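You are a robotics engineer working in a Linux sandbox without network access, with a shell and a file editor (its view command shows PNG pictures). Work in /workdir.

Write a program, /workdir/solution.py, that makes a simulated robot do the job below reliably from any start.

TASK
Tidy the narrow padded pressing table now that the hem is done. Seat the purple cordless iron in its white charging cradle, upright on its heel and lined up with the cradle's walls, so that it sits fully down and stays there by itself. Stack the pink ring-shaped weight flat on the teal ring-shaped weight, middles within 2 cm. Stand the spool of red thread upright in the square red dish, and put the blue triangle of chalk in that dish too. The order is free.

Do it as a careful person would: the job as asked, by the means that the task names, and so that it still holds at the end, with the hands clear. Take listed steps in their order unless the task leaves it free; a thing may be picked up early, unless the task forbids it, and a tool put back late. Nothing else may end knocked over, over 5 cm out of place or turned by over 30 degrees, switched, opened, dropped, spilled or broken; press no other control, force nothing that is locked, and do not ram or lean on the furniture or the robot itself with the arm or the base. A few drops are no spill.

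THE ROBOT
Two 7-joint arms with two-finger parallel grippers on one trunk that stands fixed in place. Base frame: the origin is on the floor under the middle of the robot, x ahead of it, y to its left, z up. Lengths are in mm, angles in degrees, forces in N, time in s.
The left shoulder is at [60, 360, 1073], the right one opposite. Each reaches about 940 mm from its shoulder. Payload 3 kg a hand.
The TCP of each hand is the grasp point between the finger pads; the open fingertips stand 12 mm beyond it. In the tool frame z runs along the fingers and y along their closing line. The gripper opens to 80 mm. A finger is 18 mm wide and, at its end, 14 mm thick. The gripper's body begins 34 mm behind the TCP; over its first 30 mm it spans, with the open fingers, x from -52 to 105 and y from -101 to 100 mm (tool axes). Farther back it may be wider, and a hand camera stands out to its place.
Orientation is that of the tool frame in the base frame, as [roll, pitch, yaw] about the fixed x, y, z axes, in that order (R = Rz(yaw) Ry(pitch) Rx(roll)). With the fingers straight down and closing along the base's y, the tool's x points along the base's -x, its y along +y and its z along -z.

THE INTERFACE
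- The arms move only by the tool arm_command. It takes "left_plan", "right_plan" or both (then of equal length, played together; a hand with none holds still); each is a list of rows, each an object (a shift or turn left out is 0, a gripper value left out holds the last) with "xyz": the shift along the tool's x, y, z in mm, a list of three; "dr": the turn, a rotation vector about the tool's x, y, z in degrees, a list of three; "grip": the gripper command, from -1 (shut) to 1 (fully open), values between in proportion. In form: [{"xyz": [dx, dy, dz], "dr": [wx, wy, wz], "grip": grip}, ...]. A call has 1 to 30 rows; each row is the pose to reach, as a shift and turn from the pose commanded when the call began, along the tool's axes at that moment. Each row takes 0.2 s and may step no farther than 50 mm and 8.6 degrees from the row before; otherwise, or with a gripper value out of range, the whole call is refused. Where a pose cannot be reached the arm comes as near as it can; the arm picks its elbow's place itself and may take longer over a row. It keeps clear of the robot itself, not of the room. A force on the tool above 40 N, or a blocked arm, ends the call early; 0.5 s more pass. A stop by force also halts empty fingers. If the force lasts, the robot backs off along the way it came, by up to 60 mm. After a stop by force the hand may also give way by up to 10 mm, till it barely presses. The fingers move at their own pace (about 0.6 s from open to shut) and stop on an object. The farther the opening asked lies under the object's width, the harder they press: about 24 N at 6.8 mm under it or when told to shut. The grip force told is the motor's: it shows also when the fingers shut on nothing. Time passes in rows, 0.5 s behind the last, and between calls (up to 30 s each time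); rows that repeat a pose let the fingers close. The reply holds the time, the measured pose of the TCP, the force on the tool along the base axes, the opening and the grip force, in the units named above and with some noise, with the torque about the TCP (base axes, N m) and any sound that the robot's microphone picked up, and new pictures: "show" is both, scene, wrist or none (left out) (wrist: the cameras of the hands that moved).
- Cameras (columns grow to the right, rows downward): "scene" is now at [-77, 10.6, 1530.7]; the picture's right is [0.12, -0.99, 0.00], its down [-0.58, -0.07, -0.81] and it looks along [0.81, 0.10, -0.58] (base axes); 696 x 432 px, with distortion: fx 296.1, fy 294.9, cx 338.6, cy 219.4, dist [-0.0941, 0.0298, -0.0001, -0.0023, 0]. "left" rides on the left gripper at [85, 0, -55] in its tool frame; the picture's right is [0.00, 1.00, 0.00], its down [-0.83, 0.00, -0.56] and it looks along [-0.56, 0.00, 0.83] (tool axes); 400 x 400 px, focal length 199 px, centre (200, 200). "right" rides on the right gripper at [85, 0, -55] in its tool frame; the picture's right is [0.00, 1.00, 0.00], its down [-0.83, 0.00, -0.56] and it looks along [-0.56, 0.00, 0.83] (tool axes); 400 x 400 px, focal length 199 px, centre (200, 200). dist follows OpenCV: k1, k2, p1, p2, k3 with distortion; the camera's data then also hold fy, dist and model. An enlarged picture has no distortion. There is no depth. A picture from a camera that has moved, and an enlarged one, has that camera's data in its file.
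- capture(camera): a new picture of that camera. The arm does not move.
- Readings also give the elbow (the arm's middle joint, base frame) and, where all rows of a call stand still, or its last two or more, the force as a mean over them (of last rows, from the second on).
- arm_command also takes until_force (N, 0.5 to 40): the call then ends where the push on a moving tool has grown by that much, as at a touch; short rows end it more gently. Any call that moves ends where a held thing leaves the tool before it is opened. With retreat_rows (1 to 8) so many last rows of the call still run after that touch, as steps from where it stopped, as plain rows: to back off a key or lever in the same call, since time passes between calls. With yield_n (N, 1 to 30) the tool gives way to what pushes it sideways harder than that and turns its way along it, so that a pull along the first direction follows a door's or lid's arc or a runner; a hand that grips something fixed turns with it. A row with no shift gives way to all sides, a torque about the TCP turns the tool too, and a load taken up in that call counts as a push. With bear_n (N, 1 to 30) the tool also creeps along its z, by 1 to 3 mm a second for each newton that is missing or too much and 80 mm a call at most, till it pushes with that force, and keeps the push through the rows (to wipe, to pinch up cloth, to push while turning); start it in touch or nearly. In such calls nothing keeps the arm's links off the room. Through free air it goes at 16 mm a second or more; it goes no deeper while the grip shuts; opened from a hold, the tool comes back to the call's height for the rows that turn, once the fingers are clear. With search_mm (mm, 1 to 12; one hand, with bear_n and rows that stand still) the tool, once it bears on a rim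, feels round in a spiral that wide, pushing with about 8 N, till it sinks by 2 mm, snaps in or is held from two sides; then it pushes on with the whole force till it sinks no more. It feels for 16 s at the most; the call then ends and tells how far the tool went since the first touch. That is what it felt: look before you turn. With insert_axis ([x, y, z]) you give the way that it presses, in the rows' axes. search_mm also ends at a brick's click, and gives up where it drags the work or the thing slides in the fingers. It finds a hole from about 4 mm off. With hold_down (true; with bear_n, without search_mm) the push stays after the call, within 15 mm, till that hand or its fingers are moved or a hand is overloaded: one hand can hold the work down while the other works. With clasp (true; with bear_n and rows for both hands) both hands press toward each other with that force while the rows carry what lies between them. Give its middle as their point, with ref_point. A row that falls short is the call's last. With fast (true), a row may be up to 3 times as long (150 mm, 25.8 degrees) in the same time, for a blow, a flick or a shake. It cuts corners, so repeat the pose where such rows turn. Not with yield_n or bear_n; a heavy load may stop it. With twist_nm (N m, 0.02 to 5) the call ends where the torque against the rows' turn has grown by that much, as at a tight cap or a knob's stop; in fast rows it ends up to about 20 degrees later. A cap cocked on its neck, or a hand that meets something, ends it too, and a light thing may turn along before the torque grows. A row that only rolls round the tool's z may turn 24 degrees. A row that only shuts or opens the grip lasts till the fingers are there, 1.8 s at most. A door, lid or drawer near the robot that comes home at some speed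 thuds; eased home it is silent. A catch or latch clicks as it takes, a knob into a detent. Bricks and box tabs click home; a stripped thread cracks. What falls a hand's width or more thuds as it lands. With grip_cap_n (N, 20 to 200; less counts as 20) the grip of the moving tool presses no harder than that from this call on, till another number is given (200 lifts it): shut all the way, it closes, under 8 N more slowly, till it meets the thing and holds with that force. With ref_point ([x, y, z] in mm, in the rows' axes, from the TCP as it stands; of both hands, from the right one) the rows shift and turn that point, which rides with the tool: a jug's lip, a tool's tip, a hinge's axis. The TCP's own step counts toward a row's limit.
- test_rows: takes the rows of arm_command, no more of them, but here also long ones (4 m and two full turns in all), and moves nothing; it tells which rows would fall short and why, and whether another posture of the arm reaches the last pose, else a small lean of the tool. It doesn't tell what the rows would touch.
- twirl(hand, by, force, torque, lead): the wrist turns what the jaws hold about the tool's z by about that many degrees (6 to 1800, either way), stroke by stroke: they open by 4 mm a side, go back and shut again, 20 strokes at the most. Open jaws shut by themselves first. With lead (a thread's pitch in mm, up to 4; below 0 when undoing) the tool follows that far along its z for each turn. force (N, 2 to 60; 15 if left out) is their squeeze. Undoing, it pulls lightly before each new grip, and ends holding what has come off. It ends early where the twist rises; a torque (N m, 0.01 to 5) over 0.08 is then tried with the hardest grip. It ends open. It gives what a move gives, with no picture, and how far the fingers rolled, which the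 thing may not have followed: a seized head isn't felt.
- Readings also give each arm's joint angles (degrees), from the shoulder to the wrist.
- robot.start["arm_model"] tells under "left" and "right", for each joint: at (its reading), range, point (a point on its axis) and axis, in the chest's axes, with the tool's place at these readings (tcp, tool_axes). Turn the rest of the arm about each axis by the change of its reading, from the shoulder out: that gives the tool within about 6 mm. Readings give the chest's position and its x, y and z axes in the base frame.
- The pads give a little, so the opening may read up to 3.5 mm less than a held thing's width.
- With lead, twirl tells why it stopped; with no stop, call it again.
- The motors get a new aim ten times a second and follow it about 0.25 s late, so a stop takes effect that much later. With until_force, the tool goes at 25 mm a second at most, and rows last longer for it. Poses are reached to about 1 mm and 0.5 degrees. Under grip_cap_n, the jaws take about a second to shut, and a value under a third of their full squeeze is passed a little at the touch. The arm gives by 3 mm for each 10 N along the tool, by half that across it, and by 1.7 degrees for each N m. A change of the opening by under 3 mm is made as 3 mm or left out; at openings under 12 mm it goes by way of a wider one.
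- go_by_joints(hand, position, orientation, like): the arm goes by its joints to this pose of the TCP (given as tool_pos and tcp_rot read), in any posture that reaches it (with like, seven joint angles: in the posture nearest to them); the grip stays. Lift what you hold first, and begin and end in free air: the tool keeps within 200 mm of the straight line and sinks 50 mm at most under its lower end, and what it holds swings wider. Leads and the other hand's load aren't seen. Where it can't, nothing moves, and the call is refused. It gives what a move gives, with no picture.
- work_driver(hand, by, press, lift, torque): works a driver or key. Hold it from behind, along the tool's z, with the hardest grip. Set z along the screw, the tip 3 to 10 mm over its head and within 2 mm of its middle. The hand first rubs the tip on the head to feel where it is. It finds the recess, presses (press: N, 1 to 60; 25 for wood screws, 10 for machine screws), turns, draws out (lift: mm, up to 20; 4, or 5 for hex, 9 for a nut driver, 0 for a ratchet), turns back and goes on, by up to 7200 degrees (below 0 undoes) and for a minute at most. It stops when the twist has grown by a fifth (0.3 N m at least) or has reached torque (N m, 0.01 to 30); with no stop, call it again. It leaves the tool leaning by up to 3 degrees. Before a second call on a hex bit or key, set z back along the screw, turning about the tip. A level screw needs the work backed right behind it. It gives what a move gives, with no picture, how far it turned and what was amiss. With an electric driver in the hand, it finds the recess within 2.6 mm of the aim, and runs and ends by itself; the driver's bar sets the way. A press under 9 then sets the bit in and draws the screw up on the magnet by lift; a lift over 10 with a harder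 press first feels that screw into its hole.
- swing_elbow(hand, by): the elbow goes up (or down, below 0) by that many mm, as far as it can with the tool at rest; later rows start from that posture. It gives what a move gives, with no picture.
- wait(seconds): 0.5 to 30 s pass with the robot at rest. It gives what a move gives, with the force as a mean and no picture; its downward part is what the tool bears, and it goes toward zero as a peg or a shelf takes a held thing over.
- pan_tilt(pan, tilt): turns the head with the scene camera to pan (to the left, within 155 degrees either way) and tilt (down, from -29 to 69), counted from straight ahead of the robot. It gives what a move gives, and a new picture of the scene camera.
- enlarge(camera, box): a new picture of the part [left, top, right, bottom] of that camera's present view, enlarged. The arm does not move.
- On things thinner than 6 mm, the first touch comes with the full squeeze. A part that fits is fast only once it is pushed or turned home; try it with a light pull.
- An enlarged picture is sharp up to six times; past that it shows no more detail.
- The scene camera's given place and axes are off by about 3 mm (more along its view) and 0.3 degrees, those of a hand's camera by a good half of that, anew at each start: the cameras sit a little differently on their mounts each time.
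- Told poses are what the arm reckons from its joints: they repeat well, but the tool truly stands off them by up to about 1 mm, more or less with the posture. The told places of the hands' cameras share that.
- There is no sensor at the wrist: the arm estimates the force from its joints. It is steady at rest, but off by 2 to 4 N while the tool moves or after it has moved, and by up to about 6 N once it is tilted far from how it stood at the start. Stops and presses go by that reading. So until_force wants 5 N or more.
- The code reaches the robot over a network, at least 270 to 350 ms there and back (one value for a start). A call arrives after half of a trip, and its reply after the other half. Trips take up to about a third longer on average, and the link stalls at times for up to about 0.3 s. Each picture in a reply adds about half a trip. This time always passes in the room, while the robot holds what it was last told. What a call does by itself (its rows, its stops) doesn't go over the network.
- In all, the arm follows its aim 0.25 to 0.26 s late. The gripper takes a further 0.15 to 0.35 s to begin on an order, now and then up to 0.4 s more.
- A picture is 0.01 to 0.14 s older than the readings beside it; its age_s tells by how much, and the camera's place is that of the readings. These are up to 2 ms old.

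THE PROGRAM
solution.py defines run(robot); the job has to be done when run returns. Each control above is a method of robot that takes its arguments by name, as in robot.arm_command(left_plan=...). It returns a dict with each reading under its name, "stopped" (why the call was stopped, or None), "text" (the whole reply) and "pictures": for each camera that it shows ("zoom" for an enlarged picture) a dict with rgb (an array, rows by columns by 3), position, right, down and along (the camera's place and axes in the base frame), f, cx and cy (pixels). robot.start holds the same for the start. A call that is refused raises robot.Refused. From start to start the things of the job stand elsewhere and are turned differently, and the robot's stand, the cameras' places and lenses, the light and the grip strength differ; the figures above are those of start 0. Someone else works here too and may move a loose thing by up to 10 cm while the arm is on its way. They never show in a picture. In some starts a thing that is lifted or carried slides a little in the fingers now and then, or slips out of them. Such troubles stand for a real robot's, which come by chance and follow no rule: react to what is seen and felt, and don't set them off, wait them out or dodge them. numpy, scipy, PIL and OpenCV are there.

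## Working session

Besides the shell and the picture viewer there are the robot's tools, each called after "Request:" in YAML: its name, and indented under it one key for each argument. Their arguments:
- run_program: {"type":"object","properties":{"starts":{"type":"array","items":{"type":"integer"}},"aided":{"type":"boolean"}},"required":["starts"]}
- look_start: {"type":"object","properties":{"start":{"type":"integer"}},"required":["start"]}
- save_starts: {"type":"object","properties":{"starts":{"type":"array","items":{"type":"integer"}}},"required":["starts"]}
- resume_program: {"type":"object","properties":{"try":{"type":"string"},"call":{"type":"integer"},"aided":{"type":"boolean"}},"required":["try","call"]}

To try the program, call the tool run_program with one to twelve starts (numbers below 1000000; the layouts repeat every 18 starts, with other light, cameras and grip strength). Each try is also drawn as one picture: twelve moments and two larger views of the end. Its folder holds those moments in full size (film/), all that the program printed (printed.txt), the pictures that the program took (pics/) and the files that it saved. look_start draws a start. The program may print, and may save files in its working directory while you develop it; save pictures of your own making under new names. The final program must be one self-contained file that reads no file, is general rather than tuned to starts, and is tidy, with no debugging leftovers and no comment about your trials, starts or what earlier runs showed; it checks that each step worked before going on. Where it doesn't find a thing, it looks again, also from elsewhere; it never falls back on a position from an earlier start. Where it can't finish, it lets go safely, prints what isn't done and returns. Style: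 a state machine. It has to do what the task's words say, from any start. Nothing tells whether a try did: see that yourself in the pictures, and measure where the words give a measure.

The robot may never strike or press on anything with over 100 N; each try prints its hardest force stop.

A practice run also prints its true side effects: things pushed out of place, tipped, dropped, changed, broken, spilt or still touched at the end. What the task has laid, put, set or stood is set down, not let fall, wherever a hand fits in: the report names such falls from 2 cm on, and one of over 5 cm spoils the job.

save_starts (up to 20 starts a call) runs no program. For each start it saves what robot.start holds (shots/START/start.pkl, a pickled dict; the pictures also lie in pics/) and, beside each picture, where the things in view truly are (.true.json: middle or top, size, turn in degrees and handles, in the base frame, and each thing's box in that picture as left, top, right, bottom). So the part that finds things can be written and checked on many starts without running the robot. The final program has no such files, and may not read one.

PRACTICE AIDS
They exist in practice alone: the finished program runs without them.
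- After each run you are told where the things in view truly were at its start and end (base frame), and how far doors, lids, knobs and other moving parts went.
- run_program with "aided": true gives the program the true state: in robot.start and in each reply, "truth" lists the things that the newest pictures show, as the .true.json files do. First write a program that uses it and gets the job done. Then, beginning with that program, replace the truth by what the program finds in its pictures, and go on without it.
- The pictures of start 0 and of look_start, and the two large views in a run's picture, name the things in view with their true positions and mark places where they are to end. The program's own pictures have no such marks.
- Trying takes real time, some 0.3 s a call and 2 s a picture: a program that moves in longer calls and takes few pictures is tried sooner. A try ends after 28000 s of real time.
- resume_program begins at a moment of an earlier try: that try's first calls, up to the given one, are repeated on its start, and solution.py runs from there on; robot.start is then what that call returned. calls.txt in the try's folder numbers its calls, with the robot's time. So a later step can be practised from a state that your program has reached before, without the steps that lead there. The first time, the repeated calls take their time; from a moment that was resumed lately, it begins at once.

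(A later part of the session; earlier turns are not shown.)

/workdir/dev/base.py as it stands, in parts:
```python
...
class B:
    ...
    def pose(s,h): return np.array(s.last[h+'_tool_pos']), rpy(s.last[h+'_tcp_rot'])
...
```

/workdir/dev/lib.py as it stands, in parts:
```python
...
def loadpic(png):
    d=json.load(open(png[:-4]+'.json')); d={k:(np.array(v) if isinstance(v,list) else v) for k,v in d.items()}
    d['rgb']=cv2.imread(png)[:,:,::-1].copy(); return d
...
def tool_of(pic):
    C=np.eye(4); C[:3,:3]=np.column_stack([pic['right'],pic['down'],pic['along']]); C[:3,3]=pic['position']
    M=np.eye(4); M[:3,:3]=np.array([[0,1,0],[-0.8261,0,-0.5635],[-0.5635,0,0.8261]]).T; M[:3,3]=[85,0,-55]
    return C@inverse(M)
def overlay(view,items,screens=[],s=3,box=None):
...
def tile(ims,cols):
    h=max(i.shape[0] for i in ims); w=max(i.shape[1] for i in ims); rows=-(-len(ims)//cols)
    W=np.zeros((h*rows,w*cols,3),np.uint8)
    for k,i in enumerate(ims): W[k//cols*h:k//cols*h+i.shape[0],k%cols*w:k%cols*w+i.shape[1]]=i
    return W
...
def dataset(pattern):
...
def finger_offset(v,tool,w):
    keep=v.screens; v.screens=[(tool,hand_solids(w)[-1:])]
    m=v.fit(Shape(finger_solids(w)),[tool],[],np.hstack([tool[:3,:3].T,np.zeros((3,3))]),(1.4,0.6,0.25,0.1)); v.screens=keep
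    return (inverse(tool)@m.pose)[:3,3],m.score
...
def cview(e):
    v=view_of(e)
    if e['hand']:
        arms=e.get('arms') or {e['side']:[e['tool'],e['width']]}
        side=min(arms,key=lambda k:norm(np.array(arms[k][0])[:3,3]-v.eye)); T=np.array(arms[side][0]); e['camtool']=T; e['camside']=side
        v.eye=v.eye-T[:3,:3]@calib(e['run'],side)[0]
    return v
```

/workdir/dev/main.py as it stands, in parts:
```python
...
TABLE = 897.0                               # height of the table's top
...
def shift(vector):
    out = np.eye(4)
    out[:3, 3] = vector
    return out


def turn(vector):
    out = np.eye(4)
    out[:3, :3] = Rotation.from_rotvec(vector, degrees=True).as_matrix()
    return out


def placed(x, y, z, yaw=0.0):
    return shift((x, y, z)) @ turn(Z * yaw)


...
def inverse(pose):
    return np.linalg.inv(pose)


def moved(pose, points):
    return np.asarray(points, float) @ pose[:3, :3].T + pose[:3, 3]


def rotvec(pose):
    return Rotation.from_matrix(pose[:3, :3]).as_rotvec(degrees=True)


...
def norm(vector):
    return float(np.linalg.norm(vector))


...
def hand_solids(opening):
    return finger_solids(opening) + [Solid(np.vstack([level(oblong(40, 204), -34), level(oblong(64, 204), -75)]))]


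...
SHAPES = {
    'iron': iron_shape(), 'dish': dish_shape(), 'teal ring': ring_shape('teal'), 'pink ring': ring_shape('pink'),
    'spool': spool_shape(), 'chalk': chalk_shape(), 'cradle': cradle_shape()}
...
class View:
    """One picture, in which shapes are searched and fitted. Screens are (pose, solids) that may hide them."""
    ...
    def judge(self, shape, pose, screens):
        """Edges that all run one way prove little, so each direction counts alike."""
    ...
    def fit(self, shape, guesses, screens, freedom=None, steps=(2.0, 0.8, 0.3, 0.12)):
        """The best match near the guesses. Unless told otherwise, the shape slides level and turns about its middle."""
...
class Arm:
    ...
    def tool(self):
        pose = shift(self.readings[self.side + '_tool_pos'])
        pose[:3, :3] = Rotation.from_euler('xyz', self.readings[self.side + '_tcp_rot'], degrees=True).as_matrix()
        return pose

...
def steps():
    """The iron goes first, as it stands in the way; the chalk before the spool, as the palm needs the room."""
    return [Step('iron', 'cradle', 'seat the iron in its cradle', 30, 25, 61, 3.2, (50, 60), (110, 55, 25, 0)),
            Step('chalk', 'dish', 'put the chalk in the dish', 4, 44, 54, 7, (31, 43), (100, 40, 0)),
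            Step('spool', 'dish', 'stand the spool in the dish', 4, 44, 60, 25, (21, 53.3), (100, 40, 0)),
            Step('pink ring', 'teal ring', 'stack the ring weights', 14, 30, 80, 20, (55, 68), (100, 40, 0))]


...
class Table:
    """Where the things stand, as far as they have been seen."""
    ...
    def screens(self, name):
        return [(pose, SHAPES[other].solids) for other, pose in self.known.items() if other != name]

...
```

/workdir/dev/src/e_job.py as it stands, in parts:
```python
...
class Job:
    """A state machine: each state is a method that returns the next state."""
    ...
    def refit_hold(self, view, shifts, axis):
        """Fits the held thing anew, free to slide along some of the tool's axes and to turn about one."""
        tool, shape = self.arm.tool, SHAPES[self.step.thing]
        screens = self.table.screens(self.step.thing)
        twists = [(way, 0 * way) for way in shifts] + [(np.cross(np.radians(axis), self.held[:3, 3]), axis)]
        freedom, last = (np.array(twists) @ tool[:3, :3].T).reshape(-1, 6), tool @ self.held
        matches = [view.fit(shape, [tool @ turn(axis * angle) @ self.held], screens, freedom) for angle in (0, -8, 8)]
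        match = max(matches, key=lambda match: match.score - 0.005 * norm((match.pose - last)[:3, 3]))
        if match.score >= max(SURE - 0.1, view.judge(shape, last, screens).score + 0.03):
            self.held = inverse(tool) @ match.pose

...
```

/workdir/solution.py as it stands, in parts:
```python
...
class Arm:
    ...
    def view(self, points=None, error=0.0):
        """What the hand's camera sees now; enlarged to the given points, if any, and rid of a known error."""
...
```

```bash
cd /workdir; sed -n 483,760p solution.py; cat dev/lib.py; cat dev/build.sh; ls dev dev/src; ls runs | tr '\n' ' ' | tail -c 1500
```

```text
    def raised(self, pose, rise):
        """The pose that looks much the same but stands that much higher."""
        ray = self.eye - pose[:3, 3]
        return shift(ray * rise / ray[2]) @ pose


# ------------------------------------------------------------------ arms

DOWN = turn(Y * 180)   # fingers down, closing along the base's y, the camera on the robot's side
POSTURES = {'down': (6, -30, 3, 130, 0, 80, 8), 'level': (45, 0, 0, 140, -130, 56, -30)}   # of the right arm
WRIST = (88, 0, -207)   # the wrist's middle in the tool frame
TOUCH = 6.5             # force that counts as a touch
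HIGH = TABLE + 305      # height at which the fingers pass over everything


class Trouble(Exception):
    """A step cannot go on as planned."""


def pointing(yaw, pitch):
    """The tool pointing along a heading, dipped by pitch, with its camera on top."""
    return turn(Z * yaw) @ turn(Y * (90 + pitch)) @ turn(Z * 180)


def backed(tool, distance):
    return tool @ shift(-Z * distance)


def between(a, b, share):
    delta = inverse(a) @ b
    return a @ shift(delta[:3, 3] * share) @ turn(rotvec(delta) * share)


def corners(zone, height=60):
    return np.array([(x, y, TABLE + z) for x in zone[0] for y in zone[1] for z in (0, height)])


def zoomed(robot, camera, view, points):
    """A new, sharper picture of the part of this view that holds these points."""
    pixels = view.pixels(points).clip(0, view.size)
    box = np.r_[pixels.min(0), pixels.max(0)].round().astype(int)
    if (box[2:] - box[:2]).min() < 16:
        box = np.r_[0, 0, view.size]
    return robot.enlarge(camera=camera, box=box.tolist())['pictures']['zoom']


class Arm:
    def __init__(self, robot, side, readings):
        self.robot, self.side, self.readings = robot, side, readings
        self.sign = 1 if side == 'left' else -1
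        self.shoulder = shift((60, 360 * self.sign, 1073))
        self.home = shift((430, 360 * self.sign, 1250)) @ DOWN
        self.posture = 'down'
        self.first_view, self.first_tool = View(readings['pictures'][side]), self.tool
        self.camera_error = self.finger_offset()   # in the tool frame

    @property
    def tool(self):
        pose = shift(self.readings[self.side + '_tool_pos'])
        pose[:3, :3] = Rotation.from_euler('xyz', self.readings[self.side + '_tcp_rot'], degrees=True).as_matrix()
        return pose

    @property
    def width(self):
        return self.readings[self.side + '_gripper_width']

    def finger_offset(self):
        """How far from their known place the fingers show, which tells how the camera sits on its mount."""
        tool, palm = self.tool, hand_solids(self.width)[-1:]
        match = self.first_view.fit(Shape(finger_solids(self.width)), [tool], [(tool, palm)],
                                    np.hstack([tool[:3, :3].T, np.zeros((3, 3))]), (1.4, 0.6, 0.25, 0.1))
        return (inverse(tool) @ match.pose)[:3, 3] * (match.score > 0.2)

    def strain(self, tool):
        """Grows as the wrist nears the end of its reach or the other arm; infinite for a pose beyond its range."""
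        wrist, shoulder = moved(backed(tool, 100), WRIST), self.shoulder[:3, 3]
        excess = max(0.0, norm(wrist - shoulder) - 690, 280 - norm(wrist - shoulder * (1, -1, 1)))
        twist = heading(-tool[:3, 0]) - heading(tool[:3, 3] - shoulder)
        return excess if excess < 28 and -110 < twist < 140 else np.inf

    def play(self, rows, **options):
        self.readings.update(self.robot.arm_command(**{self.side + '_plan': rows}, **options))
        return self.readings['stopped']

    def rows(self, goal, shares):
        delta = inverse(self.tool) @ goal
        return [{'xyz': (delta[:3, 3] * share).tolist(), 'dr': (rotvec(delta) * share).tolist()} for share in shares]

    def check_arrival(self, goal):
        if self.readings['stopped'] or not is_near(self.tool, goal, 5, 3):
            raise Trouble(self.readings['stopped'] or f'the {self.side} hand fell short of its aim')

    def move(self, goal, step=45.0):
        """Goes straight to a pose through free air, starting and ending gently."""
        delta = inverse(self.tool) @ goal
        count = int(np.ceil(np.pi / 2 * max(norm(delta[:3, 3]) / step, norm(rotvec(delta)) / 8, 0.5)))
        if count > 30:
            self.move(between(self.tool, goal, 0.5), step)
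            return self.move(goal, step)
        self.play(self.rows(goal, (1 - np.cos(np.pi * np.arange(1, count + 1) / count)) / 2))
        return self.check_arrival(goal)

    def feel(self, goal, step, force=TOUCH):
        """Goes slowly towards a pose; tells whether something stopped the hand."""
        delta = inverse(self.tool) @ goal
        count = int(np.clip(np.ceil(max(norm(delta[:3, 3]) / step, norm(rotvec(delta)) / 4)), 1, 30))
        return bool(self.play(self.rows(goal, np.arange(1, count + 1) / count), until_force=force))

    def creep(self, goal, force):
        """Goes slowly to a pose, past things that it may not push harder than that."""
        self.feel(goal, 4, force)
        self.check_arrival(goal)

    def swing(self, goal, posture):
        """Changes between the fingers-down and the level posture."""
        joints = np.array(POSTURES[posture]) * np.where(np.arange(7) % 2, 1, -self.sign)
        angles = Rotation.from_matrix(goal[:3, :3]).as_euler('xyz', degrees=True)
        self.readings.update(self.robot.go_by_joints(
            hand=self.side, position=goal[:3, 3].tolist(), orientation=angles.tolist(), like=joints.tolist()))
        self.posture = posture
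        self.check_arrival(goal)

    def grip(self, opening):
        self.play([{'grip': float(np.clip(opening / 40 - 1, -1, 1))}] * 3)

    def view(self, points=None, error=0.0):
        """What the hand's camera sees now; enlarged to the given points, if any, and rid of a known error."""
        if points is None:
            picture = self.robot.capture(camera=self.side)['pictures'][self.side]
        else:
            points = moved(self.first_tool @ inverse(self.tool), points)
            picture = zoomed(self.robot, self.side, self.first_view, points)
        picture = dict(picture, position=picture['position'] - self.tool[:3, :3] @ self.camera_error - error)
        return View(picture, [(self.tool, hand_solids(self.width))])


# ------------------------------------------------------------------ planning

@dataclass
class Step:
    thing: str
    base: str          # what it is put in or on
    words: str
    seat: float        # height of its foot above the table once it is there
    support: float     # how far off the base's middle it still rests at that height
    opening: float     # of the fingers on the way in
    slack: float       # by which they open to let go
    widths: tuple      # range of the opening that shows a good hold
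    stops: tuple       # distances before the grasp at which the hand looks
    attempts: int = 0
    misses: int = 0    # times that it came down on something else than its seat


def steps():
    """The iron goes first, as it stands in the way; the chalk before the spool, as the palm needs the room."""
    return [Step('iron', 'cradle', 'seat the iron in its cradle', 30, 25, 61, 3.2, (50, 60), (110, 55, 25, 0)),
            Step('chalk', 'dish', 'put the chalk in the dish', 4, 44, 54, 7, (31, 43), (100, 40, 0)),
            Step('spool', 'dish', 'stand the spool in the dish', 4, 44, 60, 25, (21, 53.3), (100, 40, 0)),
            Step('pink ring', 'teal ring', 'stack the ring weights', 14, 30, 80, 20, (55, 68), (100, 40, 0))]


LOOSE = 57.2                         # opening at which the fingers can slide along the iron
HOOK = shift(X * 21) @ turn(Y * 8)   # takes the finger in the iron's loop up to its top, where it bears the weight
SLANT = shift((-2, 0, 38.5)) @ turn(Y * -38) @ DOWN   # a grasp that suits the spool both lying and standing
ASKEW = [placed(x, 0, 0, yaw) for x in (-4, 4) for yaw in (-10, 0, 10)]   # offsets for chalk that is hemmed in


@lru_cache(maxsize=8)
def hand_points(opening):
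    """Points all over the fingers and between their pads, the hand, its camera and the wrist, in the tool frame."""
    def block(xs, ys, zs):
        axes = [np.linspace(low, high, 2 + int((high - low) / 10)) for low, high in (xs, ys, zs)]
        return np.stack(np.meshgrid(*axes), -1).reshape(-1, 3)

    return np.vstack([solid.edges[::2, :3] for solid in finger_solids(opening)] + [
        [(x, y, 9) for x in (-9, 9) for y in np.linspace(-opening / 2, opening / 2, 30)],
        block((-20, 20), (-102, 102), (-35, -34)), block((-32, 32), (-102, 102), (-100, -48)),
        block((20, 105), (-22, 22), (-75, -36)), block((-52, -20), (-22, 22), (-75, -50)),
        level(circle(58), *range(-260, -99, 20)), block((55, 92), (-30, 30), (-200, -110))])


def clearance(points, known, without=()):
    """Least distance between these points and the known things."""
    gaps = [solid.distance(moved(inverse(pose), points[points[:, 2] < pose[2, 3] + SHAPES[name].top + 30]))
            for name, pose in known.items() if name not in without for solid in SHAPES[name].solids]
    return min([30.0] + [gap.min() for gap in gaps if len(gap)])


def swept(points, start, end):
    """Where points that ride with the tool pass on its straight way."""
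    count = 10 + int(norm((end - start)[:3, 3]) / 25)
    return np.vstack([moved(between(start, end, share), points) for share in np.linspace(0, 1, count)])


def grasps(name, pose):
    """The tool's possible poses in the frame of a thing that has this pose."""
    if not is_upright(pose):   # a fallen spool: aslant, to stand it up, or by its ends, to fetch it out of a corner
        return [SLANT] + [inverse(LYING) @ placed(0, 0, height, yaw) @ DOWN for height in (25, 35) for yaw in (90, -90)]
    if name == 'iron':    # across the sole and the body, one finger where the handle's loop is widest
        return [shift((-22.5, -12 * side, 120)) @ pointing(90 * side, 8) for side in (1, -1)]
    if name == 'chalk':   # from a flat side to the corner opposite
        return [turn(Z * corner) @ placed(0, 3.9, 14, flip) @ DOWN for corner in (0, 120, 240) for flip in (0, 180)]
    height = 37.5 if name == 'spool' else 15   # the spool by its thread, under the upper flange
    return [placed(0, 0, height, yaw) @ DOWN for yaw in range(0, 360, 10)]


def goals(step, known):
    """The poses in which the thing may be set down."""
    base = known[step.base] @ shift(Z * step.seat)
    if step.thing == 'iron':   # the sole stands out, so the play lies on the handle's side; a miss shifts the aim
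        return [base @ turn(Z * yaw) @ shift(X * (2.8, 0.3, 5.3)[step.misses % 3]) for yaw in (0, 180)]
    if step.thing == 'chalk':
        return [base @ turn(Z * yaw) @ shift((x, -3.9, 0)) @ turn(Z * corner)
                for yaw in (0, 90, 180, 270) for x in (-11, 11) for corner in (0, 120, 240)]
    if step.thing == 'spool':
        foot = level(circle(15.6, 16), 4)
        spots = [base @ shift((x, y, 0)) for x in range(-22, 23, 2) for y in range(-22, 23, 2)]
        base = max(spots, key=lambda spot: clearance(moved(spot, foot), known, ('spool', 'iron', 'cradle')))
    return [base @ turn(Z * yaw) for yaw in range(0, 360, 10)]


def best(options, rating):
    ratings = [rating(option) for option in options]
    if max(ratings) == -np.inf:
        raise Trouble('there is no room for the hand')
    return options[np.argmax(ratings)]


def is_done(step, known):
    if step.thing not in known or step.base not in known:
        return False
    local = inverse(known[step.thing]) @ known[step.base]
    if abs(local[2, 3] + step.seat) > 3.5 or local[2, 2] < np.cos(np.radians(3.5)):
        return False
    if step.thing == 'iron':
        return -10 < local[0, 3] < 1 and abs(local[1, 3]) < 11 and abs(wrapped(yaw_of(local), 180)) < 6
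    if step.thing == 'pink ring':
        return norm(local[:2, 3]) < 12
    return np.abs(inverse(local)[:2, 3]).max() < 35


def around(pose, reach):
    return tuple((value - reach, value + reach) for value in pose[:2, 3])


# ------------------------------------------------------------------ keeping track of the things

SURE = 0.35   # least score of a match that is believed


class Table:
    """Where the things stand, as far as they have been seen."""

    def __init__(self, job_steps):
        self.known = {}    # name -> pose
        self.doubts = {}   # name -> how far off that pose may be
        self.firsts = {}   # name -> pose in which it was first seen
        self.steps = {step.thing: step for step in job_steps}

    def put(self, name, pose, doubt):
        self.known[name], self.doubts[name] = pose, doubt
        self.firsts.setdefault(name, pose)

    def screens(self, name):
        return [(pose, SHAPES[other].solids) for other, pose in self.known.items() if other != name]

    def supported(self, view, name, match):
        """A match on the table that lies over the thing's base is fitted anew at the height of its seat."""
        step = self.steps.get(name)
        if step is None or step.base not in self.known:
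            return match
        guesses = [view.raised(match.pose, step.seat)]
        middle = moved(inverse(self.known[step.base]) @ guesses[0], Z * SHAPES[name].top / 2)
        if np.abs(middle[:2]).max() > step.support:
            return match
        if not is_upright(match.pose):   # a fallen spool may lie partly on the chalk
            guesses.append(view.raised(match.pose, step.seat + 5))
        return view.fit(SHAPES[name], guesses, self.screens(name))
import glob,json,pickle,time,sys,os
import numpy as np,cv2
for f in ('a_geom','b_see'): exec(open(f'/workdir/dev/src/{f}.py').read())
def loadpic(png):
    d=json.load(open(png[:-4]+'.json')); d={k:(np.array(v) if isinstance(v,list) else v) for k,v in d.items()}
    d['rgb']=cv2.imread(png)[:,:,::-1].copy(); return d
NAMES={'cordless iron':'iron','iron charging base':'cradle','red sorting dish':'dish','tailors chalk':'chalk','thread spool':'spool'}
def true_poses(things,prev=None):
    out={}; ws=[t for t in things if t['name']=='pattern weight']
    for t in things:
        n=NAMES.get(t['name'])
        if t['name']=='pattern weight':
            if len(ws)==2: n=['pink ring','teal ring'][ws.index(t)]
            elif prev and 'pink ring' in prev and 'teal ring' in prev: n=min(['pink ring','teal ring'],key=lambda k:np.linalg.norm(prev[k][:3,3]+[0,0,7]-t['centre']))
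            else: n='pink ring'
        if n is None: continue
        if n=='cradle': out[n]=placed(*t.get('top',t.get('centre'))[:2],897,t['yaw']); continue
        h={'iron':125,'dish':12.5,'chalk':4,'spool':26}.get(n,7)
        P=placed(*t['centre'][:2],t['centre'][2]-h,t['yaw'])
        if n=='chalk': P=P@shift([0,-3.7,0])
        out[n]=P
    return out
def tool_of(pic):
    C=np.eye(4); C[:3,:3]=np.column_stack([pic['right'],pic['down'],pic['along']]); C[:3,3]=pic['position']
    M=np.eye(4); M[:3,:3]=np.array([[0,1,0],[-0.8261,0,-0.5635],[-0.5635,0,0.8261]]).T; M[:3,3]=[85,0,-55]
    return C@inverse(M)
def overlay(view,items,screens=[],s=3,box=None):
    im=cv2.resize(view.picture['rgb'][:,:,::-1],None,fx=s,fy=s,interpolation=cv2.INTER_CUBIC)
    for shape,pose,col in items:
        p,n,l,_=view.contour(shape,pose,screens)
        for u,nn,ll in zip(view.pixels(p),n,l):
            t=np.array([-nn[1],nn[0]])*ll*0.25
            cv2.line(im,tuple(np.rint(((u-t)*s-.5)*16).astype(int)),tuple(np.rint(((u+t)*s-.5)*16).astype(int)),col,1,cv2.LINE_AA,4)
    if box is not None: im=im[int(box[1]*s):int(box[3]*s),int(box[0]*s):int(box[2]*s)]
    return im
def err(n,P,T):
    d=(inverse(T)@P); per=SHAPES[n].period
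    return np.r_[d[:3,3],wrapped(yaw_of(d),per) if per else 0]
def tile(ims,cols):
    h=max(i.shape[0] for i in ims); w=max(i.shape[1] for i in ims); rows=-(-len(ims)//cols)
    W=np.zeros((h*rows,w*cols,3),np.uint8)
    for k,i in enumerate(ims): W[k//cols*h:k//cols*h+i.shape[0],k%cols*w:k%cols*w+i.shape[1]]=i
    return W
import hashlib
def dataset(pattern):
    out=[]
    for d in sorted(glob.glob('/workdir/runs/'+pattern)):
        if not os.path.exists(d+'/log.json'): continue
        cache=d+'/md5.json'
        if not os.path.exists(cache): json.dump({hashlib.md5(cv2.imread(f)[:,:,::-1].copy().tobytes()).hexdigest():f for f in glob.glob(d+'/pics/*.png')},open(cache,'w'))
        M=json.load(open(cache))
        for e in json.load(open(d+'/log.json')):
            if e["md5"] not in M or not os.path.exists(M[e["md5"]]): continue
            e['png']=M[e['md5']]; e['run']=os.path.basename(d); e['T']={k:np.array(v) for k,v in e['T'].items()}
            for k in ('tool','held'):
                if e.get(k) is not None: e[k]=np.array(e[k])
            if 'known' in e: e['known']={k:np.array(v) for k,v in e['known'].items()}
            out.append(e)
    return out
def view_of(e):
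    pic=loadpic(e['png']); arms=[(np.array(t),w) for t,w in e['arms'].values()] if 'arms' in e else [(e['tool'],e['width'])] if 'tool' in e else []
    e['hand']=any(np.linalg.norm(pic['position']-t[:3,3])<110 for t,w in arms); e['own']='tool' in e and np.linalg.norm(pic['position']-e['tool'][:3,3])<110
    return View(pic,[(t,hand_solids(w)) for t,w in arms] if e['hand'] else [])
def others(e,n): return [(P,SHAPES[k].solids) for k,P in e['T'].items() if k!=n]
def finger_offset(v,tool,w):
    keep=v.screens; v.screens=[(tool,hand_solids(w)[-1:])]
    m=v.fit(Shape(finger_solids(w)),[tool],[],np.hstack([tool[:3,:3].T,np.zeros((3,3))]),(1.4,0.6,0.25,0.1)); v.screens=keep
    return (inverse(tool)@m.pose)[:3,3],m.score
_CAL={}
def calib(run,side):
    f=f'/workdir/runs/{run}/cal.json'
    if not os.path.exists(f):
        C={}
        for e in dataset(run):
            if e['cam'] in('left','right') and e['state'] in('approach','inspect') and len(C.get(e['cam'],[]))<3:
                T,w=(np.array(e['arms'][e['cam']][0]),e['arms'][e['cam']][1]) if 'arms' in e else (e['tool'],e['width'])
                C.setdefault(e['cam'],[]).append(finger_offset(View(loadpic(e['png'])),T,w)[0])
        json.dump({k:np.median(v,0).tolist() for k,v in C.items()},open(f,'w'))
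    return np.array(json.load(open(f)).get(side,[0,0,0])),1
def cview(e):
    v=view_of(e)
    if e['hand']:
        arms=e.get('arms') or {e['side']:[e['tool'],e['width']]}
        side=min(arms,key=lambda k:norm(np.array(arms[k][0])[:3,3]-v.eye)); T=np.array(arms[side][0]); e['camtool']=T; e['camside']=side
        v.eye=v.eye-T[:3,:3]@calib(e['run'],side)[0]
    return v
#!/bin/bash
# build.sh truth|spy|final
cd /workdir
cat dev/src/[a-z]_*.py > dev/main.py
cp dev/main.py solution.py
if [ "$1" != final ]; then
cat dev/wrap.py >> solution.py
[ "$1" = truth ] && echo "USE_TRUTH=True" >> solution.py || echo "USE_TRUTH=False" >> solution.py
echo "STATES='survey sight_cradle approach reach grip carry lower release withdraw inspect recover finish'.split()" >> solution.py
fi
python3 -c "import ast;ast.parse(open('/workdir/solution.py').read())" && wc -l solution.py
dev:
base.py
build.sh
c301.py
calib2.py
calib3.py
calib_iron.py
case.py
d_job_old.py
e1.py
e10.py
e11.py
e12.py
e13.py
e2.py
e3.py
e4.py
e5.py
e6.py
e7.py
e8.py
e9.py
ed.py
evalbase.py
evalburnt.py
evalcr.py
evalfind.py
evalhold.py
evally3.py
evallying.py
falsecase.py
final_v1.py
final_v2.py
gaps.py
hues.py
hues2.py
iron.json
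iron2.json
ironlog.py
kin.py
lib.py
lying.py
lying2.py
main.py
mc.py
mont.py
pk.py
rect.py
report.py
rollstat.py
show.py
slantmap.py
src
src_bak1
src_bak2
src_bak3
src_bak4
src_bak5
src_bak6
src_v1
strainchk.py
tunely.py
tunely2.py
wrap.py
z.py
z2.py
z3.py

dev/src:
a_geom.py
b_see.py
c_arm.py
d_plan.py
e_job.py
_start31 015_start32 015_start33 015_start34 016_start25 016_start30 017_start30 018_start23 018_start35 018_start36 018_start37 018_start38 018_start39 018_start40 018_start41 018_start42 018_start43 019_start23 019_start35 019_start36 019_start41 023_start44 023_start45 023_start46 023_start47 023_start48 023_start49 023_start50 023_start51 024_start52 024_start53 024_start54 024_start55 025_start104 025_start125 025_start128 025_start146 025_start54 025_start56 025_start57 025_start58 025_start59 025_start60 026_start52 026_start53 026_start55 026_start61 026_start62 027_start52 027_start63 027_start64 027_start65 027_start66 027_start67 028_start67 029_start200 029_start201 029_start202 029_start203 029_start204 029_start205 029_start206 029_start207 029_start208 030_start203 030_start204 030_start209 030_start210 030_start211 031_start203 031_start209 031_start210 031_start213 031_start214 032_start300 032_start301 032_start302 032_start303 032_start304 032_start305 032_start306 032_start307 032_start308 032_start309 032_start310 032_start311 033_start312 033_start313 033_start314 033_start315 033_start316 033_start317 033_start318 033_start319 033_start320 033_start321 033_start322 033_start323 034_start324 034_start325 034_start326 034_start327 034_start328 034_start329 035_start10 035_start14 035_start4 035_start7 036_start330 036_start331 036_start332 036_start333 036_start334 036_start335 036_start336 036_start337 036_start338 036_start339 036_start340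 036_start341 
```

```bash
cd /workdir/dev; cat evalhold.py | head -50; cat > c330.py <<'E'
exec(open('/workdir/dev/lib.py').read())
DOWN=turn(Y*180)
run='/workdir/runs/036_start330/pics/'
p0=loadpic(run+'000_right.png'); off,_=finger_offset(View(p0),tool_of(p0),80); print('cal',off)
shape=SHAPES['spool']; held0=inverse(placed(0,0,37.5,0)@DOWN); ims=[]
for n in (98,100,103,105,108,111,114,116,120,122,124,128,130):
    p=loadpic(run+'%03d_right.png'%n); tool=tool_of(p); p['position']=p['position']-tool[:3,:3]@off
    w=24 if n<105 else 30
    v=View(p,[(tool,hand_solids(w))])
    twists=[(X,0*X),(Z,0*Z),(np.cross(np.radians(Y),held0[:3,3]),Y)]
    fr=(np.array(twists)@tool[:3,:3].T).reshape(-1,6)
    out=[]
    for s in (0,11,22):
        ms=[v.fit(shape,[tool@shift(Z*s)@turn(Y*a)@held0],[],fr) for a in (0,-8,8)]
        m=max(ms,key=lambda m:m.score); h=inverse(tool)@m.pose
        out.append((m,'%.2f x%.1f z%.1f t%.0f foot%.1f'%(m.score,h[0,3],h[2,3],rotvec(h@inverse(held0))[1],m.pose[2,3]-TABLE)))
    print(n,'last %.2f'%v.judge(shape,tool@held0,[]).score,' | '.join(o[1] for o in out))
    b=max(out,key=lambda o:o[0].score)[0]
    ims.append(overlay(v,[(shape,b.pose,(0,255,0))],box=(130,180,270,350)))
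cv2.imwrite('/tmp/m.png',tile(ims[2:10],4))
E
OMP_NUM_THREADS=1 python3 c330.py
```

```text
exec(open('/workdir/dev/case.py').read().split('if __name__')[0]); exec(open('/workdir/dev/src/e_job.py').read())
from types import SimpleNamespace as NS
rng=np.random.default_rng(0); R={}
for e in dataset(sys.argv[1]):
    if e.get('held') is None or e['state'] not in('grip','carry','lower'): continue
    n=e['thing']
    if len(sys.argv)>2 and n not in sys.argv[2:]: continue
    v=cview(e); t=Table(steps()); t.known.update(e['known']); H=inverse(e['tool'])@e['T'][n]; roll=bool(n=='iron' and e['own'])
    c=np.array([0,0,SHAPES[n].top/2])
    for k in range(3):
        P=np.eye(4) if k==0 else turn(Z*rng.uniform(-8,8)) if roll else shift([rng.uniform(-6,6),0,rng.uniform(-6,6)])@turn(Y*rng.uniform(-6,6))
        j=NS(arm=NS(tool=e['tool']),step=NS(thing=n),table=t,held=P@H)
        Job.refit_hold(j,v,*(([],Z) if roll else ([X,Z],Y)))
        d=moved(j.held,c)-moved(H,c); a=rotvec(j.held@inverse(H))[2 if roll else 1]
        R.setdefault((n+' roll'*roll,k>0),[]).append([d[0],d[2],a,v.judge(SHAPES[n],e['tool']@j.held,t.screens(n)).score,e['raw'][n]['tilt'],int(e['run'].split('start')[1]),e['call']])
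np.set_printoptions(suppress=True,linewidth=200)
for k,r in sorted(R.items()):
    r=np.array(r); w=r[np.argmax(np.hypot(r[:,0],r[:,1])+np.abs(r[:,2])*('iron' in k[0]))]
    print(k,len(r),'mean',r[:,:4].mean(0).round(2),'sd',r[:,:3].std(0).round(1),'minscore %.2f'%r[:,3].min(),'worst',w.round(1))
cal [ 0.45 -0.15 -1.6 ]
98 last 0.61 0.62 x0.7 z37.0 t0 foot0.7 | 0.51 x-2.8 z43.4 t6 foot-5.7 | 0.04 x-9.7 z55.4 t-12 foot-17.6
100 last 0.60 0.60 x0.8 z37.0 t0 foot44.5 | 0.60 x0.7 z37.1 t0 foot44.5 | 0.04 x-20.8 z58.2 t-18 foot23.3
103 last 0.59 0.60 x0.9 z37.0 t0 foot44.0 | 0.59 x0.5 z37.6 t1 foot43.4 | 0.18 x-3.9 z48.4 t-10 foot32.6
105 last 0.04 0.14 x9.8 z36.8 t6 foot43.7 | 0.50 x-6.6 z57.7 t-15 foot23.0 | 0.51 x-6.4 z57.8 t-15 foot22.9
108 last 0.06 0.06 x-2.0 z31.7 t3 foot33.8 | 0.49 x-4.7 z57.4 t-14 foot8.1 | 0.50 x-4.7 z57.1 t-14 foot8.4
111 last 0.04 0.15 x9.1 z36.3 t1 foot44.2 | 0.50 x-6.7 z57.7 t-15 foot22.7 | 0.51 x-6.2 z57.5 t-15 foot22.9
114 last 0.06 0.05 x7.6 z32.3 t14 foot33.3 | 0.47 x-0.7 z55.8 t-12 foot9.8 | 0.48 x-5.5 z57.6 t-14 foot8.1
116 last 0.04 0.17 x4.7 z44.6 t8 foot36.3 | 0.49 x-6.7 z57.7 t-15 foot23.2 | 0.47 x-11.4 z59.1 t-18 foot21.9
120 last 0.05 0.14 x4.8 z38.5 t1 foot27.3 | 0.48 x-3.9 z57.4 t-13 foot8.4 | 0.48 x-3.7 z57.1 t-13 foot8.7
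122 last 0.04 0.17 x4.7 z45.1 t9 foot35.7 | 0.48 x-10.7 z58.7 t-18 foot22.3 | 0.47 x-11.4 z59.1 t-18 foot21.8
124 last 0.03 0.15 x10.2 z36.4 t6 foot44.6 | 0.49 x-10.7 z58.7 t-18 foot22.3 | 0.49 x-10.6 z58.8 t-18 foot22.2
128 last 0.05 0.18 x5.4 z43.8 t9 foot21.9 | 0.49 x-5.2 z57.4 t-14 foot8.3 | 0.48 x-5.7 z58.0 t-14 foot7.7
130 last 0.03 0.16 x9.1 z35.9 t-1 foot45.2 | 0.49 x-10.7 z58.7 t-18 foot22.4 | 0.48 x-10.6 z58.8 t-18 foot22.3
```

View /tmp/m.png

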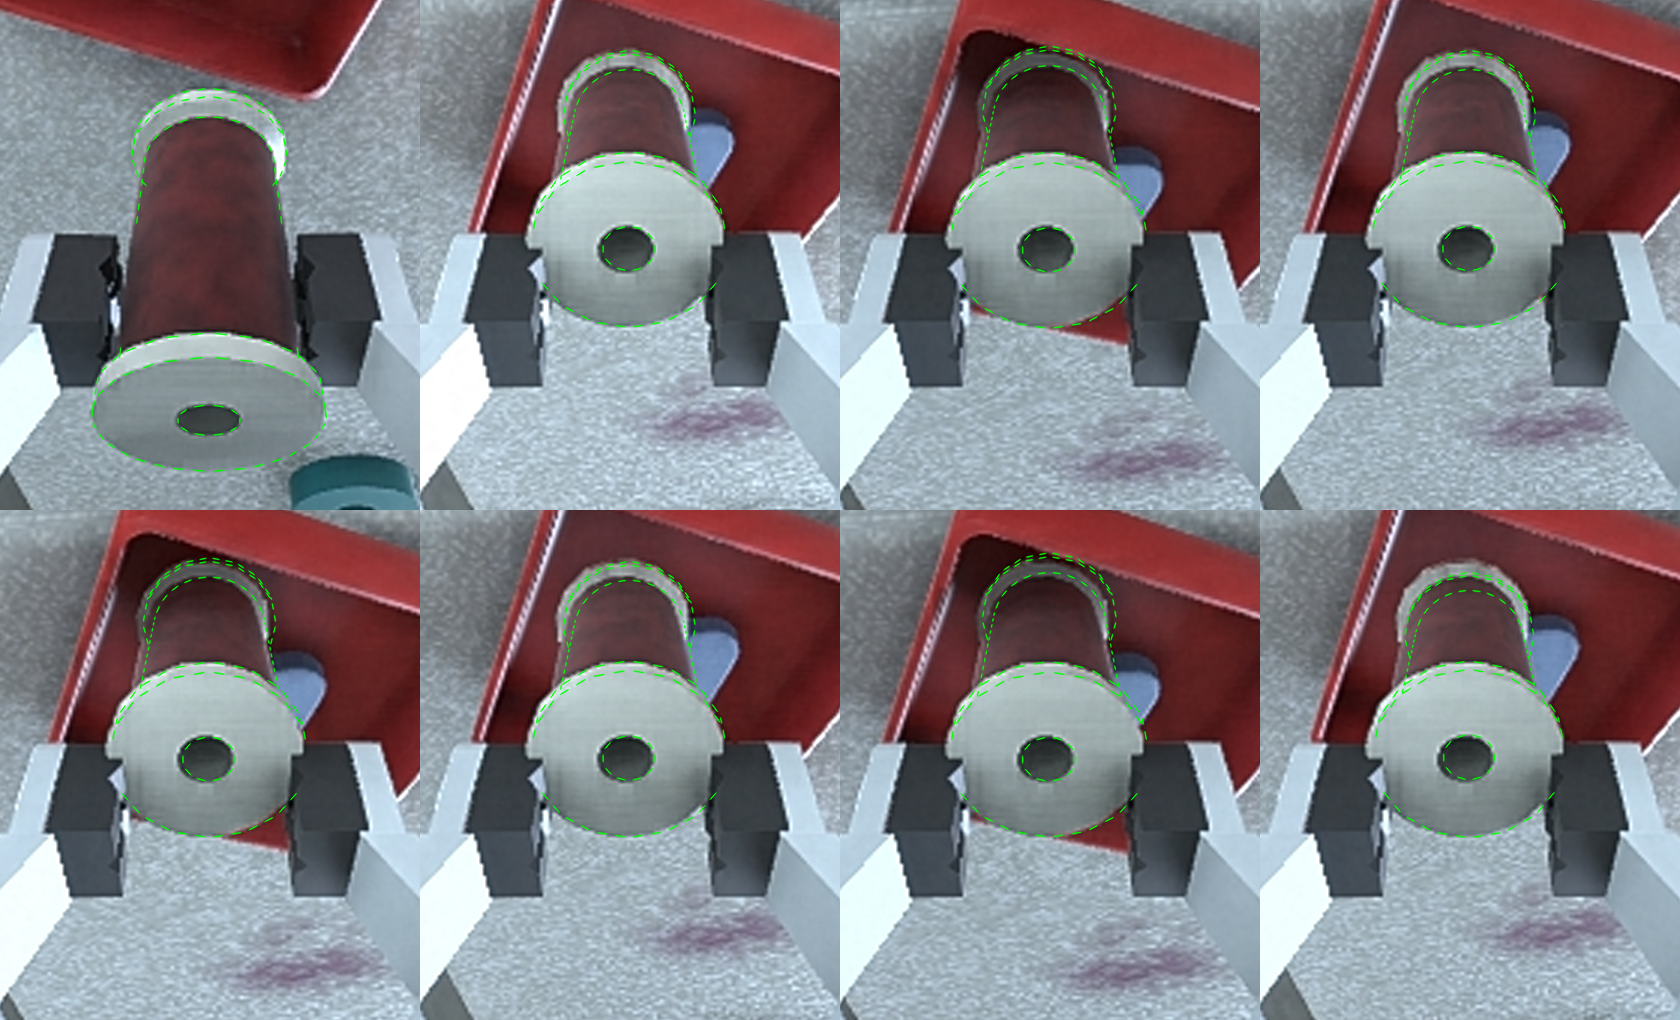

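```bash
cd /workdir/dev; cp ../solution.py final_v3.py; cp -r src src_v3
echo before; OMP_NUM_THREADS=1 python3 evalhold.py '0[23][0159]_*' spool
python3 - <<'E'
f='src/e_job.py'; s=open(f).read()
old="""        matches = [view.fit(shape, [tool @ turn(axis * angle) @ self.held], screens, freedom) for angle in (0, -8, 8)]
"""
new="""        slides = (0, 20) if self.step.thing == 'spool' else (0,)   # the spool may slide down to its upper flange
        matches = [view.fit(shape, [tool @ shift(Z * slide) @ turn(axis * angle) @ self.held], screens, freedom)
                   for slide in slides for angle in (0, -8, 8)]
"""
assert s.count(old)==1; open(f,'w').write(s.replace(old,new))
E
echo after; OMP_NUM_THREADS=1 python3 evalhold.py '0[23][0159]_*' spool
./build.sh final; diff final_v3.py ../solution.py
```

```text
before
('spool', False) 359 mean [-0.16 -0.11  0.01  0.32] sd [1.  0.9 2.3] minscore 0.00 worst [ -9.5   9.1   6.    0.3  90.  214.  105. ]
('spool', True) 718 mean [-0.3  -0.1   0.02  0.32] sd [2.9 2.7 3.7] minscore 0.00 worst [  9.4 -10.8   6.2   0.3  42.  210.  203. ]
after
('spool', False) 359 mean [-0.16 -0.11  0.01  0.32] sd [1.  0.9 2.3] minscore 0.00 worst [ -9.5   9.1   6.    0.3  90.  214.  105. ]
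('spool', True) 718 mean [-0.32 -0.06  0.05  0.32] sd [3.  2.8 3.8] minscore 0.00 worst [  9.4 -10.8   6.2   0.3  42.  210.  203. ]
1212 solution.py
944c944,946
<         matches = [view.fit(shape, [tool @ turn(axis * angle) @ self.held], screens, freedom) for angle in (0, -8, 8)]
---
>         slides = (0, 20) if self.step.thing == 'spool' else (0,)   # the spool may slide down to its upper flange
>         matches = [view.fit(shape, [tool @ shift(Z * slide) @ turn(axis * angle) @ self.held], screens, freedom)
>                    for slide in slides for angle in (0, -8, 8)]
```

```bash
cd /workdir/dev; cat > evalhold2.py <<'E'
exec(open('/workdir/dev/case.py').read().split('if __name__')[0]); exec(open('/workdir/dev/src/e_job.py').read())
from types import SimpleNamespace as NS
R={}; low=[]
for e in dataset(sys.argv[1]):
    if e.get('held') is None or e['state'] not in('grip','carry','lower') or e['thing']!='spool': continue
    n='spool'; v=cview(e); t=Table(steps()); t.known.update(e['known']); H=inverse(e['tool'])@e['T'][n]
    j=NS(arm=NS(tool=e['tool']),step=NS(thing=n),table=t,held=e['held'].copy())
    Job.refit_hold(j,v,[X,Z],Y)
    sc=v.judge(SHAPES[n],e['tool']@j.held,t.screens(n)).score
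    c=Z*26; d=norm(moved(j.held,c)-moved(H,c))
    R.setdefault(e['run'],[]).append('%.2f/%d/%.0f'%(sc,e['raw'][n]['tilt'],d))
for k,r in R.items(): print(k,' '.join(r[:16]),len(r))
E
OMP_NUM_THREADS=1 python3 evalhold2.py '0[23][0159]_*'
```

```text
025_start104 0.59/1/0 0.58/1/1 0.60/0/1 0.53/0/0 4
025_start125 0.61/0/0 0.61/0/1 0.61/0/0 0.60/0/0 0.56/1/1 5
025_start128 0.51/0/1 0.55/0/1 0.57/0/1 0.58/0/1 4
025_start146 0.57/0/1 0.58/0/1 0.59/0/1 0.58/0/1 0.52/0/0 5
025_start54 0.56/0/1 0.61/0/1 0.55/0/1 0.57/0/1 0.57/0/1 5
025_start56 0.56/0/0 0.60/0/0 0.61/0/1 0.62/0/1 0.57/0/1 5
025_start57 0.65/0/1 0.61/0/1 0.62/0/1 0.65/0/1 4
025_start58 0.58/0/1 0.61/0/1 0.59/0/1 0.60/0/1 0.60/0/1 0.53/0/1 6
025_start59 0.59/0/2 0.60/0/0 0.59/0/1 0.65/0/1 0.62/0/1 0.55/0/1 6
025_start60 0.54/0/2 0.57/0/1 0.57/0/1 0.56/0/2 0.60/0/1 5
029_start200 0.52/0/1 0.51/0/1 0.56/0/1 0.53/0/1 0.52/0/1 5
029_start201 0.54/0/1 0.56/0/0 0.57/0/1 0.56/0/0 0.57/0/1 0.54/0/1 6
029_start202 0.53/0/2 0.60/0/1 0.61/0/1 0.58/0/2 0.52/0/2 5
029_start203 0.56/1/2 0.56/1/2 0.58/90/6 0.55/90/7 0.41/90/7 0.45/90/7 0.48/90/8 0.48/90/5 0.52/89/7 0.47/90/8 0.55/90/7 0.56/90/7 0.53/90/6 0.43/90/5 0.55/89/6 0.48/90/4 43
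029_start204 0.55/0/2 0.55/0/1 0.61/90/2 0.62/90/1 0.64/90/2 0.64/90/2 0.65/90/1 0.66/90/2 0.66/90/2 0.63/90/1 0.63/90/1 0.56/90/1 0.57/90/0 0.55/90/1 0.51/90/0 0.56/29/4 19
029_start205 0.57/0/1 0.56/0/1 0.55/0/1 0.63/0/1 0.61/0/1 5
029_start206 0.55/0/2 0.54/0/1 0.60/0/1 0.55/0/2 4
029_start207 0.61/0/1 0.59/0/2 0.63/0/2 0.64/0/1 4
029_start208 0.62/0/1 0.61/0/1 0.60/0/1 0.59/0/1 0.51/0/1 5
030_start203 0.60/1/1 0.54/1/2 0.54/0/1 0.50/90/9 0.51/90/6 0.54/90/13 0.55/90/14 0.48/90/13 0.61/90/2 0.58/90/1 0.60/90/1 0.60/82/2 0.61/82/2 0.64/1/2 0.61/0/2 15
030_start204 0.54/0/2 0.53/0/2 0.52/0/1 0.53/1/2 0.54/90/1 0.57/90/1 0.46/0/1 0.42/1/2 8
030_start209 0.60/0/1 0.59/0/0 0.64/0/1 0.61/0/1 0.51/90/3 0.56/90/13 0.57/90/7 0.49/90/14 0.67/90/2 0.61/90/2 0.62/90/1 0.61/90/1 0.59/90/1 0.59/90/1 0.49/3/1 0.53/13/3 17
030_start210 0.60/0/1 0.57/0/1 0.65/0/1 0.66/0/2 0.64/90/2 0.59/90/1 0.63/89/3 0.55/90/2 0.60/90/1 0.61/90/1 0.61/90/1 0.54/42/2 0.48/0/1 0.50/0/1 14
030_start211 0.58/0/2 0.57/0/2 0.61/0/2 0.57/0/2 0.46/90/2 0.51/90/8 0.52/90/7 0.56/90/4 0.47/90/5 0.58/90/4 0.54/90/5 0.59/90/1 0.54/90/1 0.55/50/1 0.57/11/2 0.57/9/2 17
031_start203 0.56/0/1 0.56/0/1 0.59/0/0 0.58/0/1 0.54/90/0 0.58/90/0 0.48/90/1 0.51/90/13 0.51/90/12 0.52/90/12 0.51/90/12 0.50/90/12 0.50/90/13 0.51/90/12 0.49/90/13 0.52/90/12 94
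031_start209 0.62/0/1 0.60/0/2 0.63/0/2 0.63/1/0 0.37/0/15 0.00/0/24 0.38/0/16 0.41/0/15 8
031_start210 0.60/0/1 0.57/0/1 0.67/0/1 0.65/0/1 0.61/90/2 0.63/90/1 0.59/89/1 0.62/90/0 0.60/90/1 0.64/90/0 0.65/90/0 0.45/40/0 0.57/8/2 0.58/8/1 14
031_start213 0.63/0/1 0.61/0/1 0.58/0/1 0.64/0/1 0.56/83/1 0.50/83/2 0.57/82/2 0.54/83/2 0.50/84/2 0.58/90/1 0.58/90/0 0.50/14/1 0.47/1/1 0.46/0/1 14
031_start214 0.58/0/2 0.61/0/1 0.63/0/2 0.62/90/2 0.64/90/1 0.61/90/0 0.55/90/1 0.59/90/0 0.61/90/1 0.60/90/1 0.48/42/0 0.42/0/1 0.42/0/6 13
```

Request:
run_program:
  starts: [330,334,335]

```text
start 330: the program ran to its end; ended at 262 s after 130 calls; force stops 0; side effects: none; picture: runs/037_start330/film.png
truly, at the start (base frame, mm): cordless iron middle [551.0, -21.0, 1022.0], turned -87.0 degrees; iron charging base top [746.0, 91.0, 927.0], turned -87.0 degrees; pattern weight middle [430.0, 152.0, 904.0], turned -153.0 degrees; pattern weight middle [616.0, 90.0, 904.0], turned 36.0 degrees; thread spool middle [471.0, 40.0, 923.0], turned -76.0 degrees; red sorting dish middle [289.0, 23.0, 909.0], turned 68.0 degrees; tailors chalk middle [270.0, 151.0, 901.0], turned -144.0 degrees; door magnet middle [790.0, -359.0, 1240.0], turned -87.0 degrees; cordless iron heat dial middle [552.0, -36.0, 982.0], turned to 0.0 degrees (shut 0.0, open 180.0); iron charging base middle [746.0, 91.0, 919.0], turned -87.0 degrees
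truly, at the end (base frame, mm): cordless iron middle [746.0, 87.0, 1052.0], turned -87.0 degrees; iron charging base top [746.0, 91.0, 927.0], turned -87.0 degrees; pattern weight middle [616.0, 89.0, 918.0], turned -156.0 degrees; pattern weight middle [616.0, 90.0, 904.0], turned 36.0 degrees; thread spool middle [265.0, 12.0, 927.0], turned -60.0 degrees; red sorting dish middle [289.0, 23.0, 909.0], turned 68.0 degrees; tailors chalk middle [298.0, 18.0, 905.0], turned 159.0 degrees; door magnet middle [790.0, -359.0, 1240.0], turned -87.0 degrees
truly, parts that move: cordless iron heat dial turns from 0 (shut) to 180 (open) degrees: 0 at the start, 0 to 0 on the way, 0 at the end; left leaf's pull-out prop slides from 0 (shut) to 160 (open) mm: 0 at the start, 0 to 0 on the way, 0 at the end; right leaf's pull-out prop slides from 0 (shut) to 160 (open) mm: 0 at the start, 0 to 0 on the way, 0 at the end; left table leaf turns from 0 (shut) to 90 (open) degrees: -0 at the start, -0 to -0 on the way, -0 at the end; treadle top right drawer slides from 0 (shut) to 240 (open) mm: 0 at the start, 0 to 0 on the way, 0 at the end; right table leaf turns from 0 (shut) to 90 (open) degrees: -0 at the start, -0 to -0 on the way, -0 at the end
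carry: no good hold on the spool (opening 19 mm)
All done.

start 334: the program ran to its end; ended at 236 s after 113 calls; force stops 0; side effects: none; picture: runs/037_start334/film.png
truly, at the start (base frame, mm): cordless iron middle [588.0, -18.0, 1022.0], turned -85.0 degrees; iron charging base top [779.0, 102.0, 927.0], turned -85.0 degrees; pattern weight middle [457.0, 115.0, 904.0], turned -85.0 degrees; pattern weight middle [548.0, 94.0, 904.0], turned 166.0 degrees; thread spool middle [462.0, 30.0, 923.0], turned -33.0 degrees; red sorting dish middle [344.0, 26.0, 909.0], turned -85.0 degrees; tailors chalk middle [354.0, 148.0, 901.0], turned 23.0 degrees; cordless iron heat dial middle [589.0, -32.0, 982.0], turned to 0.0 degrees (shut 0.0, open 180.0); thimble middle [322.0, -77.0, 909.0], turned -85.0 degrees
truly, at the end (base frame, mm): cordless iron middle [777.0, 100.0, 1052.0], turned -87.0 degrees; iron charging base top [779.0, 102.0, 927.0], turned -85.0 degrees; pattern weight middle [547.0, 94.0, 918.0], turned -85.0 degrees; pattern weight middle [548.0, 94.0, 904.0], turned 166.0 degrees; thread spool middle [362.0, 45.0, 927.0], turned -28.0 degrees; red sorting dish middle [344.0, 26.0, 909.0], turned -85.0 degrees; tailors chalk middle [332.0, 26.0, 905.0], turned 4.0 degrees; door magnet middle [839.0, -347.0, 1240.0], turned -85.0 degrees
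truly, parts that move: cordless iron heat dial turns from 0 (shut) to 180 (open) degrees: 0 at the start, 0 to 0 on the way, 0 at the end; left leaf's pull-out prop slides from 0 (shut) to 160 (open) mm: 0 at the start, 0 to 0 on the way, 0 at the end; right leaf's pull-out prop slides from 0 (shut) to 160 (open) mm: 0 at the start, 0 to 0 on the way, 0 at the end; left table leaf turns from 0 (shut) to 90 (open) degrees: -0 at the start, -0 to -0 on the way, -0 at the end; treadle top right drawer slides from 0 (shut) to 240 (open) mm: 0 at the start, 0 to 0 on the way, 0 at the end; right table leaf turns from 0 (shut) to 90 (open) degrees: -0 at the start, -0 to -0 on the way, -0 at the end
All done.

start 335: the program ran to its end; ended at 396 s after 198 calls; force stops 0; side effects: none; picture: runs/037_start335/film.png
truly, at the start (base frame, mm): cordless iron middle [545.0, -9.0, 1022.0], turned -83.0 degrees; iron charging base top [732.0, 117.0, 927.0], turned -83.0 degrees; pattern weight middle [436.0, 73.0, 904.0], turned -174.0 degrees; pattern weight middle [547.0, 162.0, 904.0], turned -55.0 degrees; thread spool middle [448.0, -51.0, 923.0], turned 160.0 degrees; red sorting dish middle [343.0, 41.0, 909.0], turned -173.0 degrees; tailors chalk middle [352.0, 149.0, 901.0], turned -19.0 degrees; door magnet middle [807.0, -330.0, 1240.0], turned -83.0 degrees; cordless iron heat dial middle [547.0, -24.0, 982.0], turned to 0.0 degrees (shut 0.0, open 180.0); iron charging base middle [732.0, 117.0, 919.0], turned -83.0 degrees
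truly, at the end (base frame, mm): cordless iron middle [732.0, 111.0, 1052.0], turned -84.0 degrees; iron charging base top [732.0, 117.0, 927.0], turned -83.0 degrees; pattern weight middle [548.0, 163.0, 918.0], turned -158.0 degrees; pattern weight middle [547.0, 162.0, 904.0], turned -55.0 degrees; thread spool middle [317.0, 57.0, 927.0], turned 26.0 degrees; red sorting dish middle [344.0, 41.0, 909.0], turned -173.0 degrees; tailors chalk middle [353.0, 43.0, 905.0], turned 6.0 degrees; door magnet middle [807.0, -330.0, 1240.0], turned -83.0 degrees
truly, parts that move: cordless iron heat dial turns from 0 (shut) to 180 (open) degrees: 0 at the start, 0 to 0 on the way, 0 at the end; left leaf's pull-out prop slides from 0 (shut) to 160 (open) mm: 0 at the start, 0 to 0 on the way, 0 at the end; right leaf's pull-out prop slides from 0 (shut) to 160 (open) mm: 0 at the start, 0 to 0 on the way, 0 at the end; right table leaf turns from 0 (shut) to 90 (open) degrees: -0 at the start, -0 to -0 on the way, -0 at the end; left locker left door turns from 0 (shut) to 100 (open) degrees: 0 at the start, 0 to 0 on the way, 0 at the end; left table leaf turns from 0 (shut) to 90 (open) degrees: -0 at the start, -0 to -0 on the way, -0 at the end; treadle top right drawer slides from 0 (shut) to 240 (open) mm: 0 at the start, 0 to 0 on the way, 0 at the end
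carry: no good hold on the spool (opening 0 mm)
carry: the right hand fell short of its aim
All done.
```

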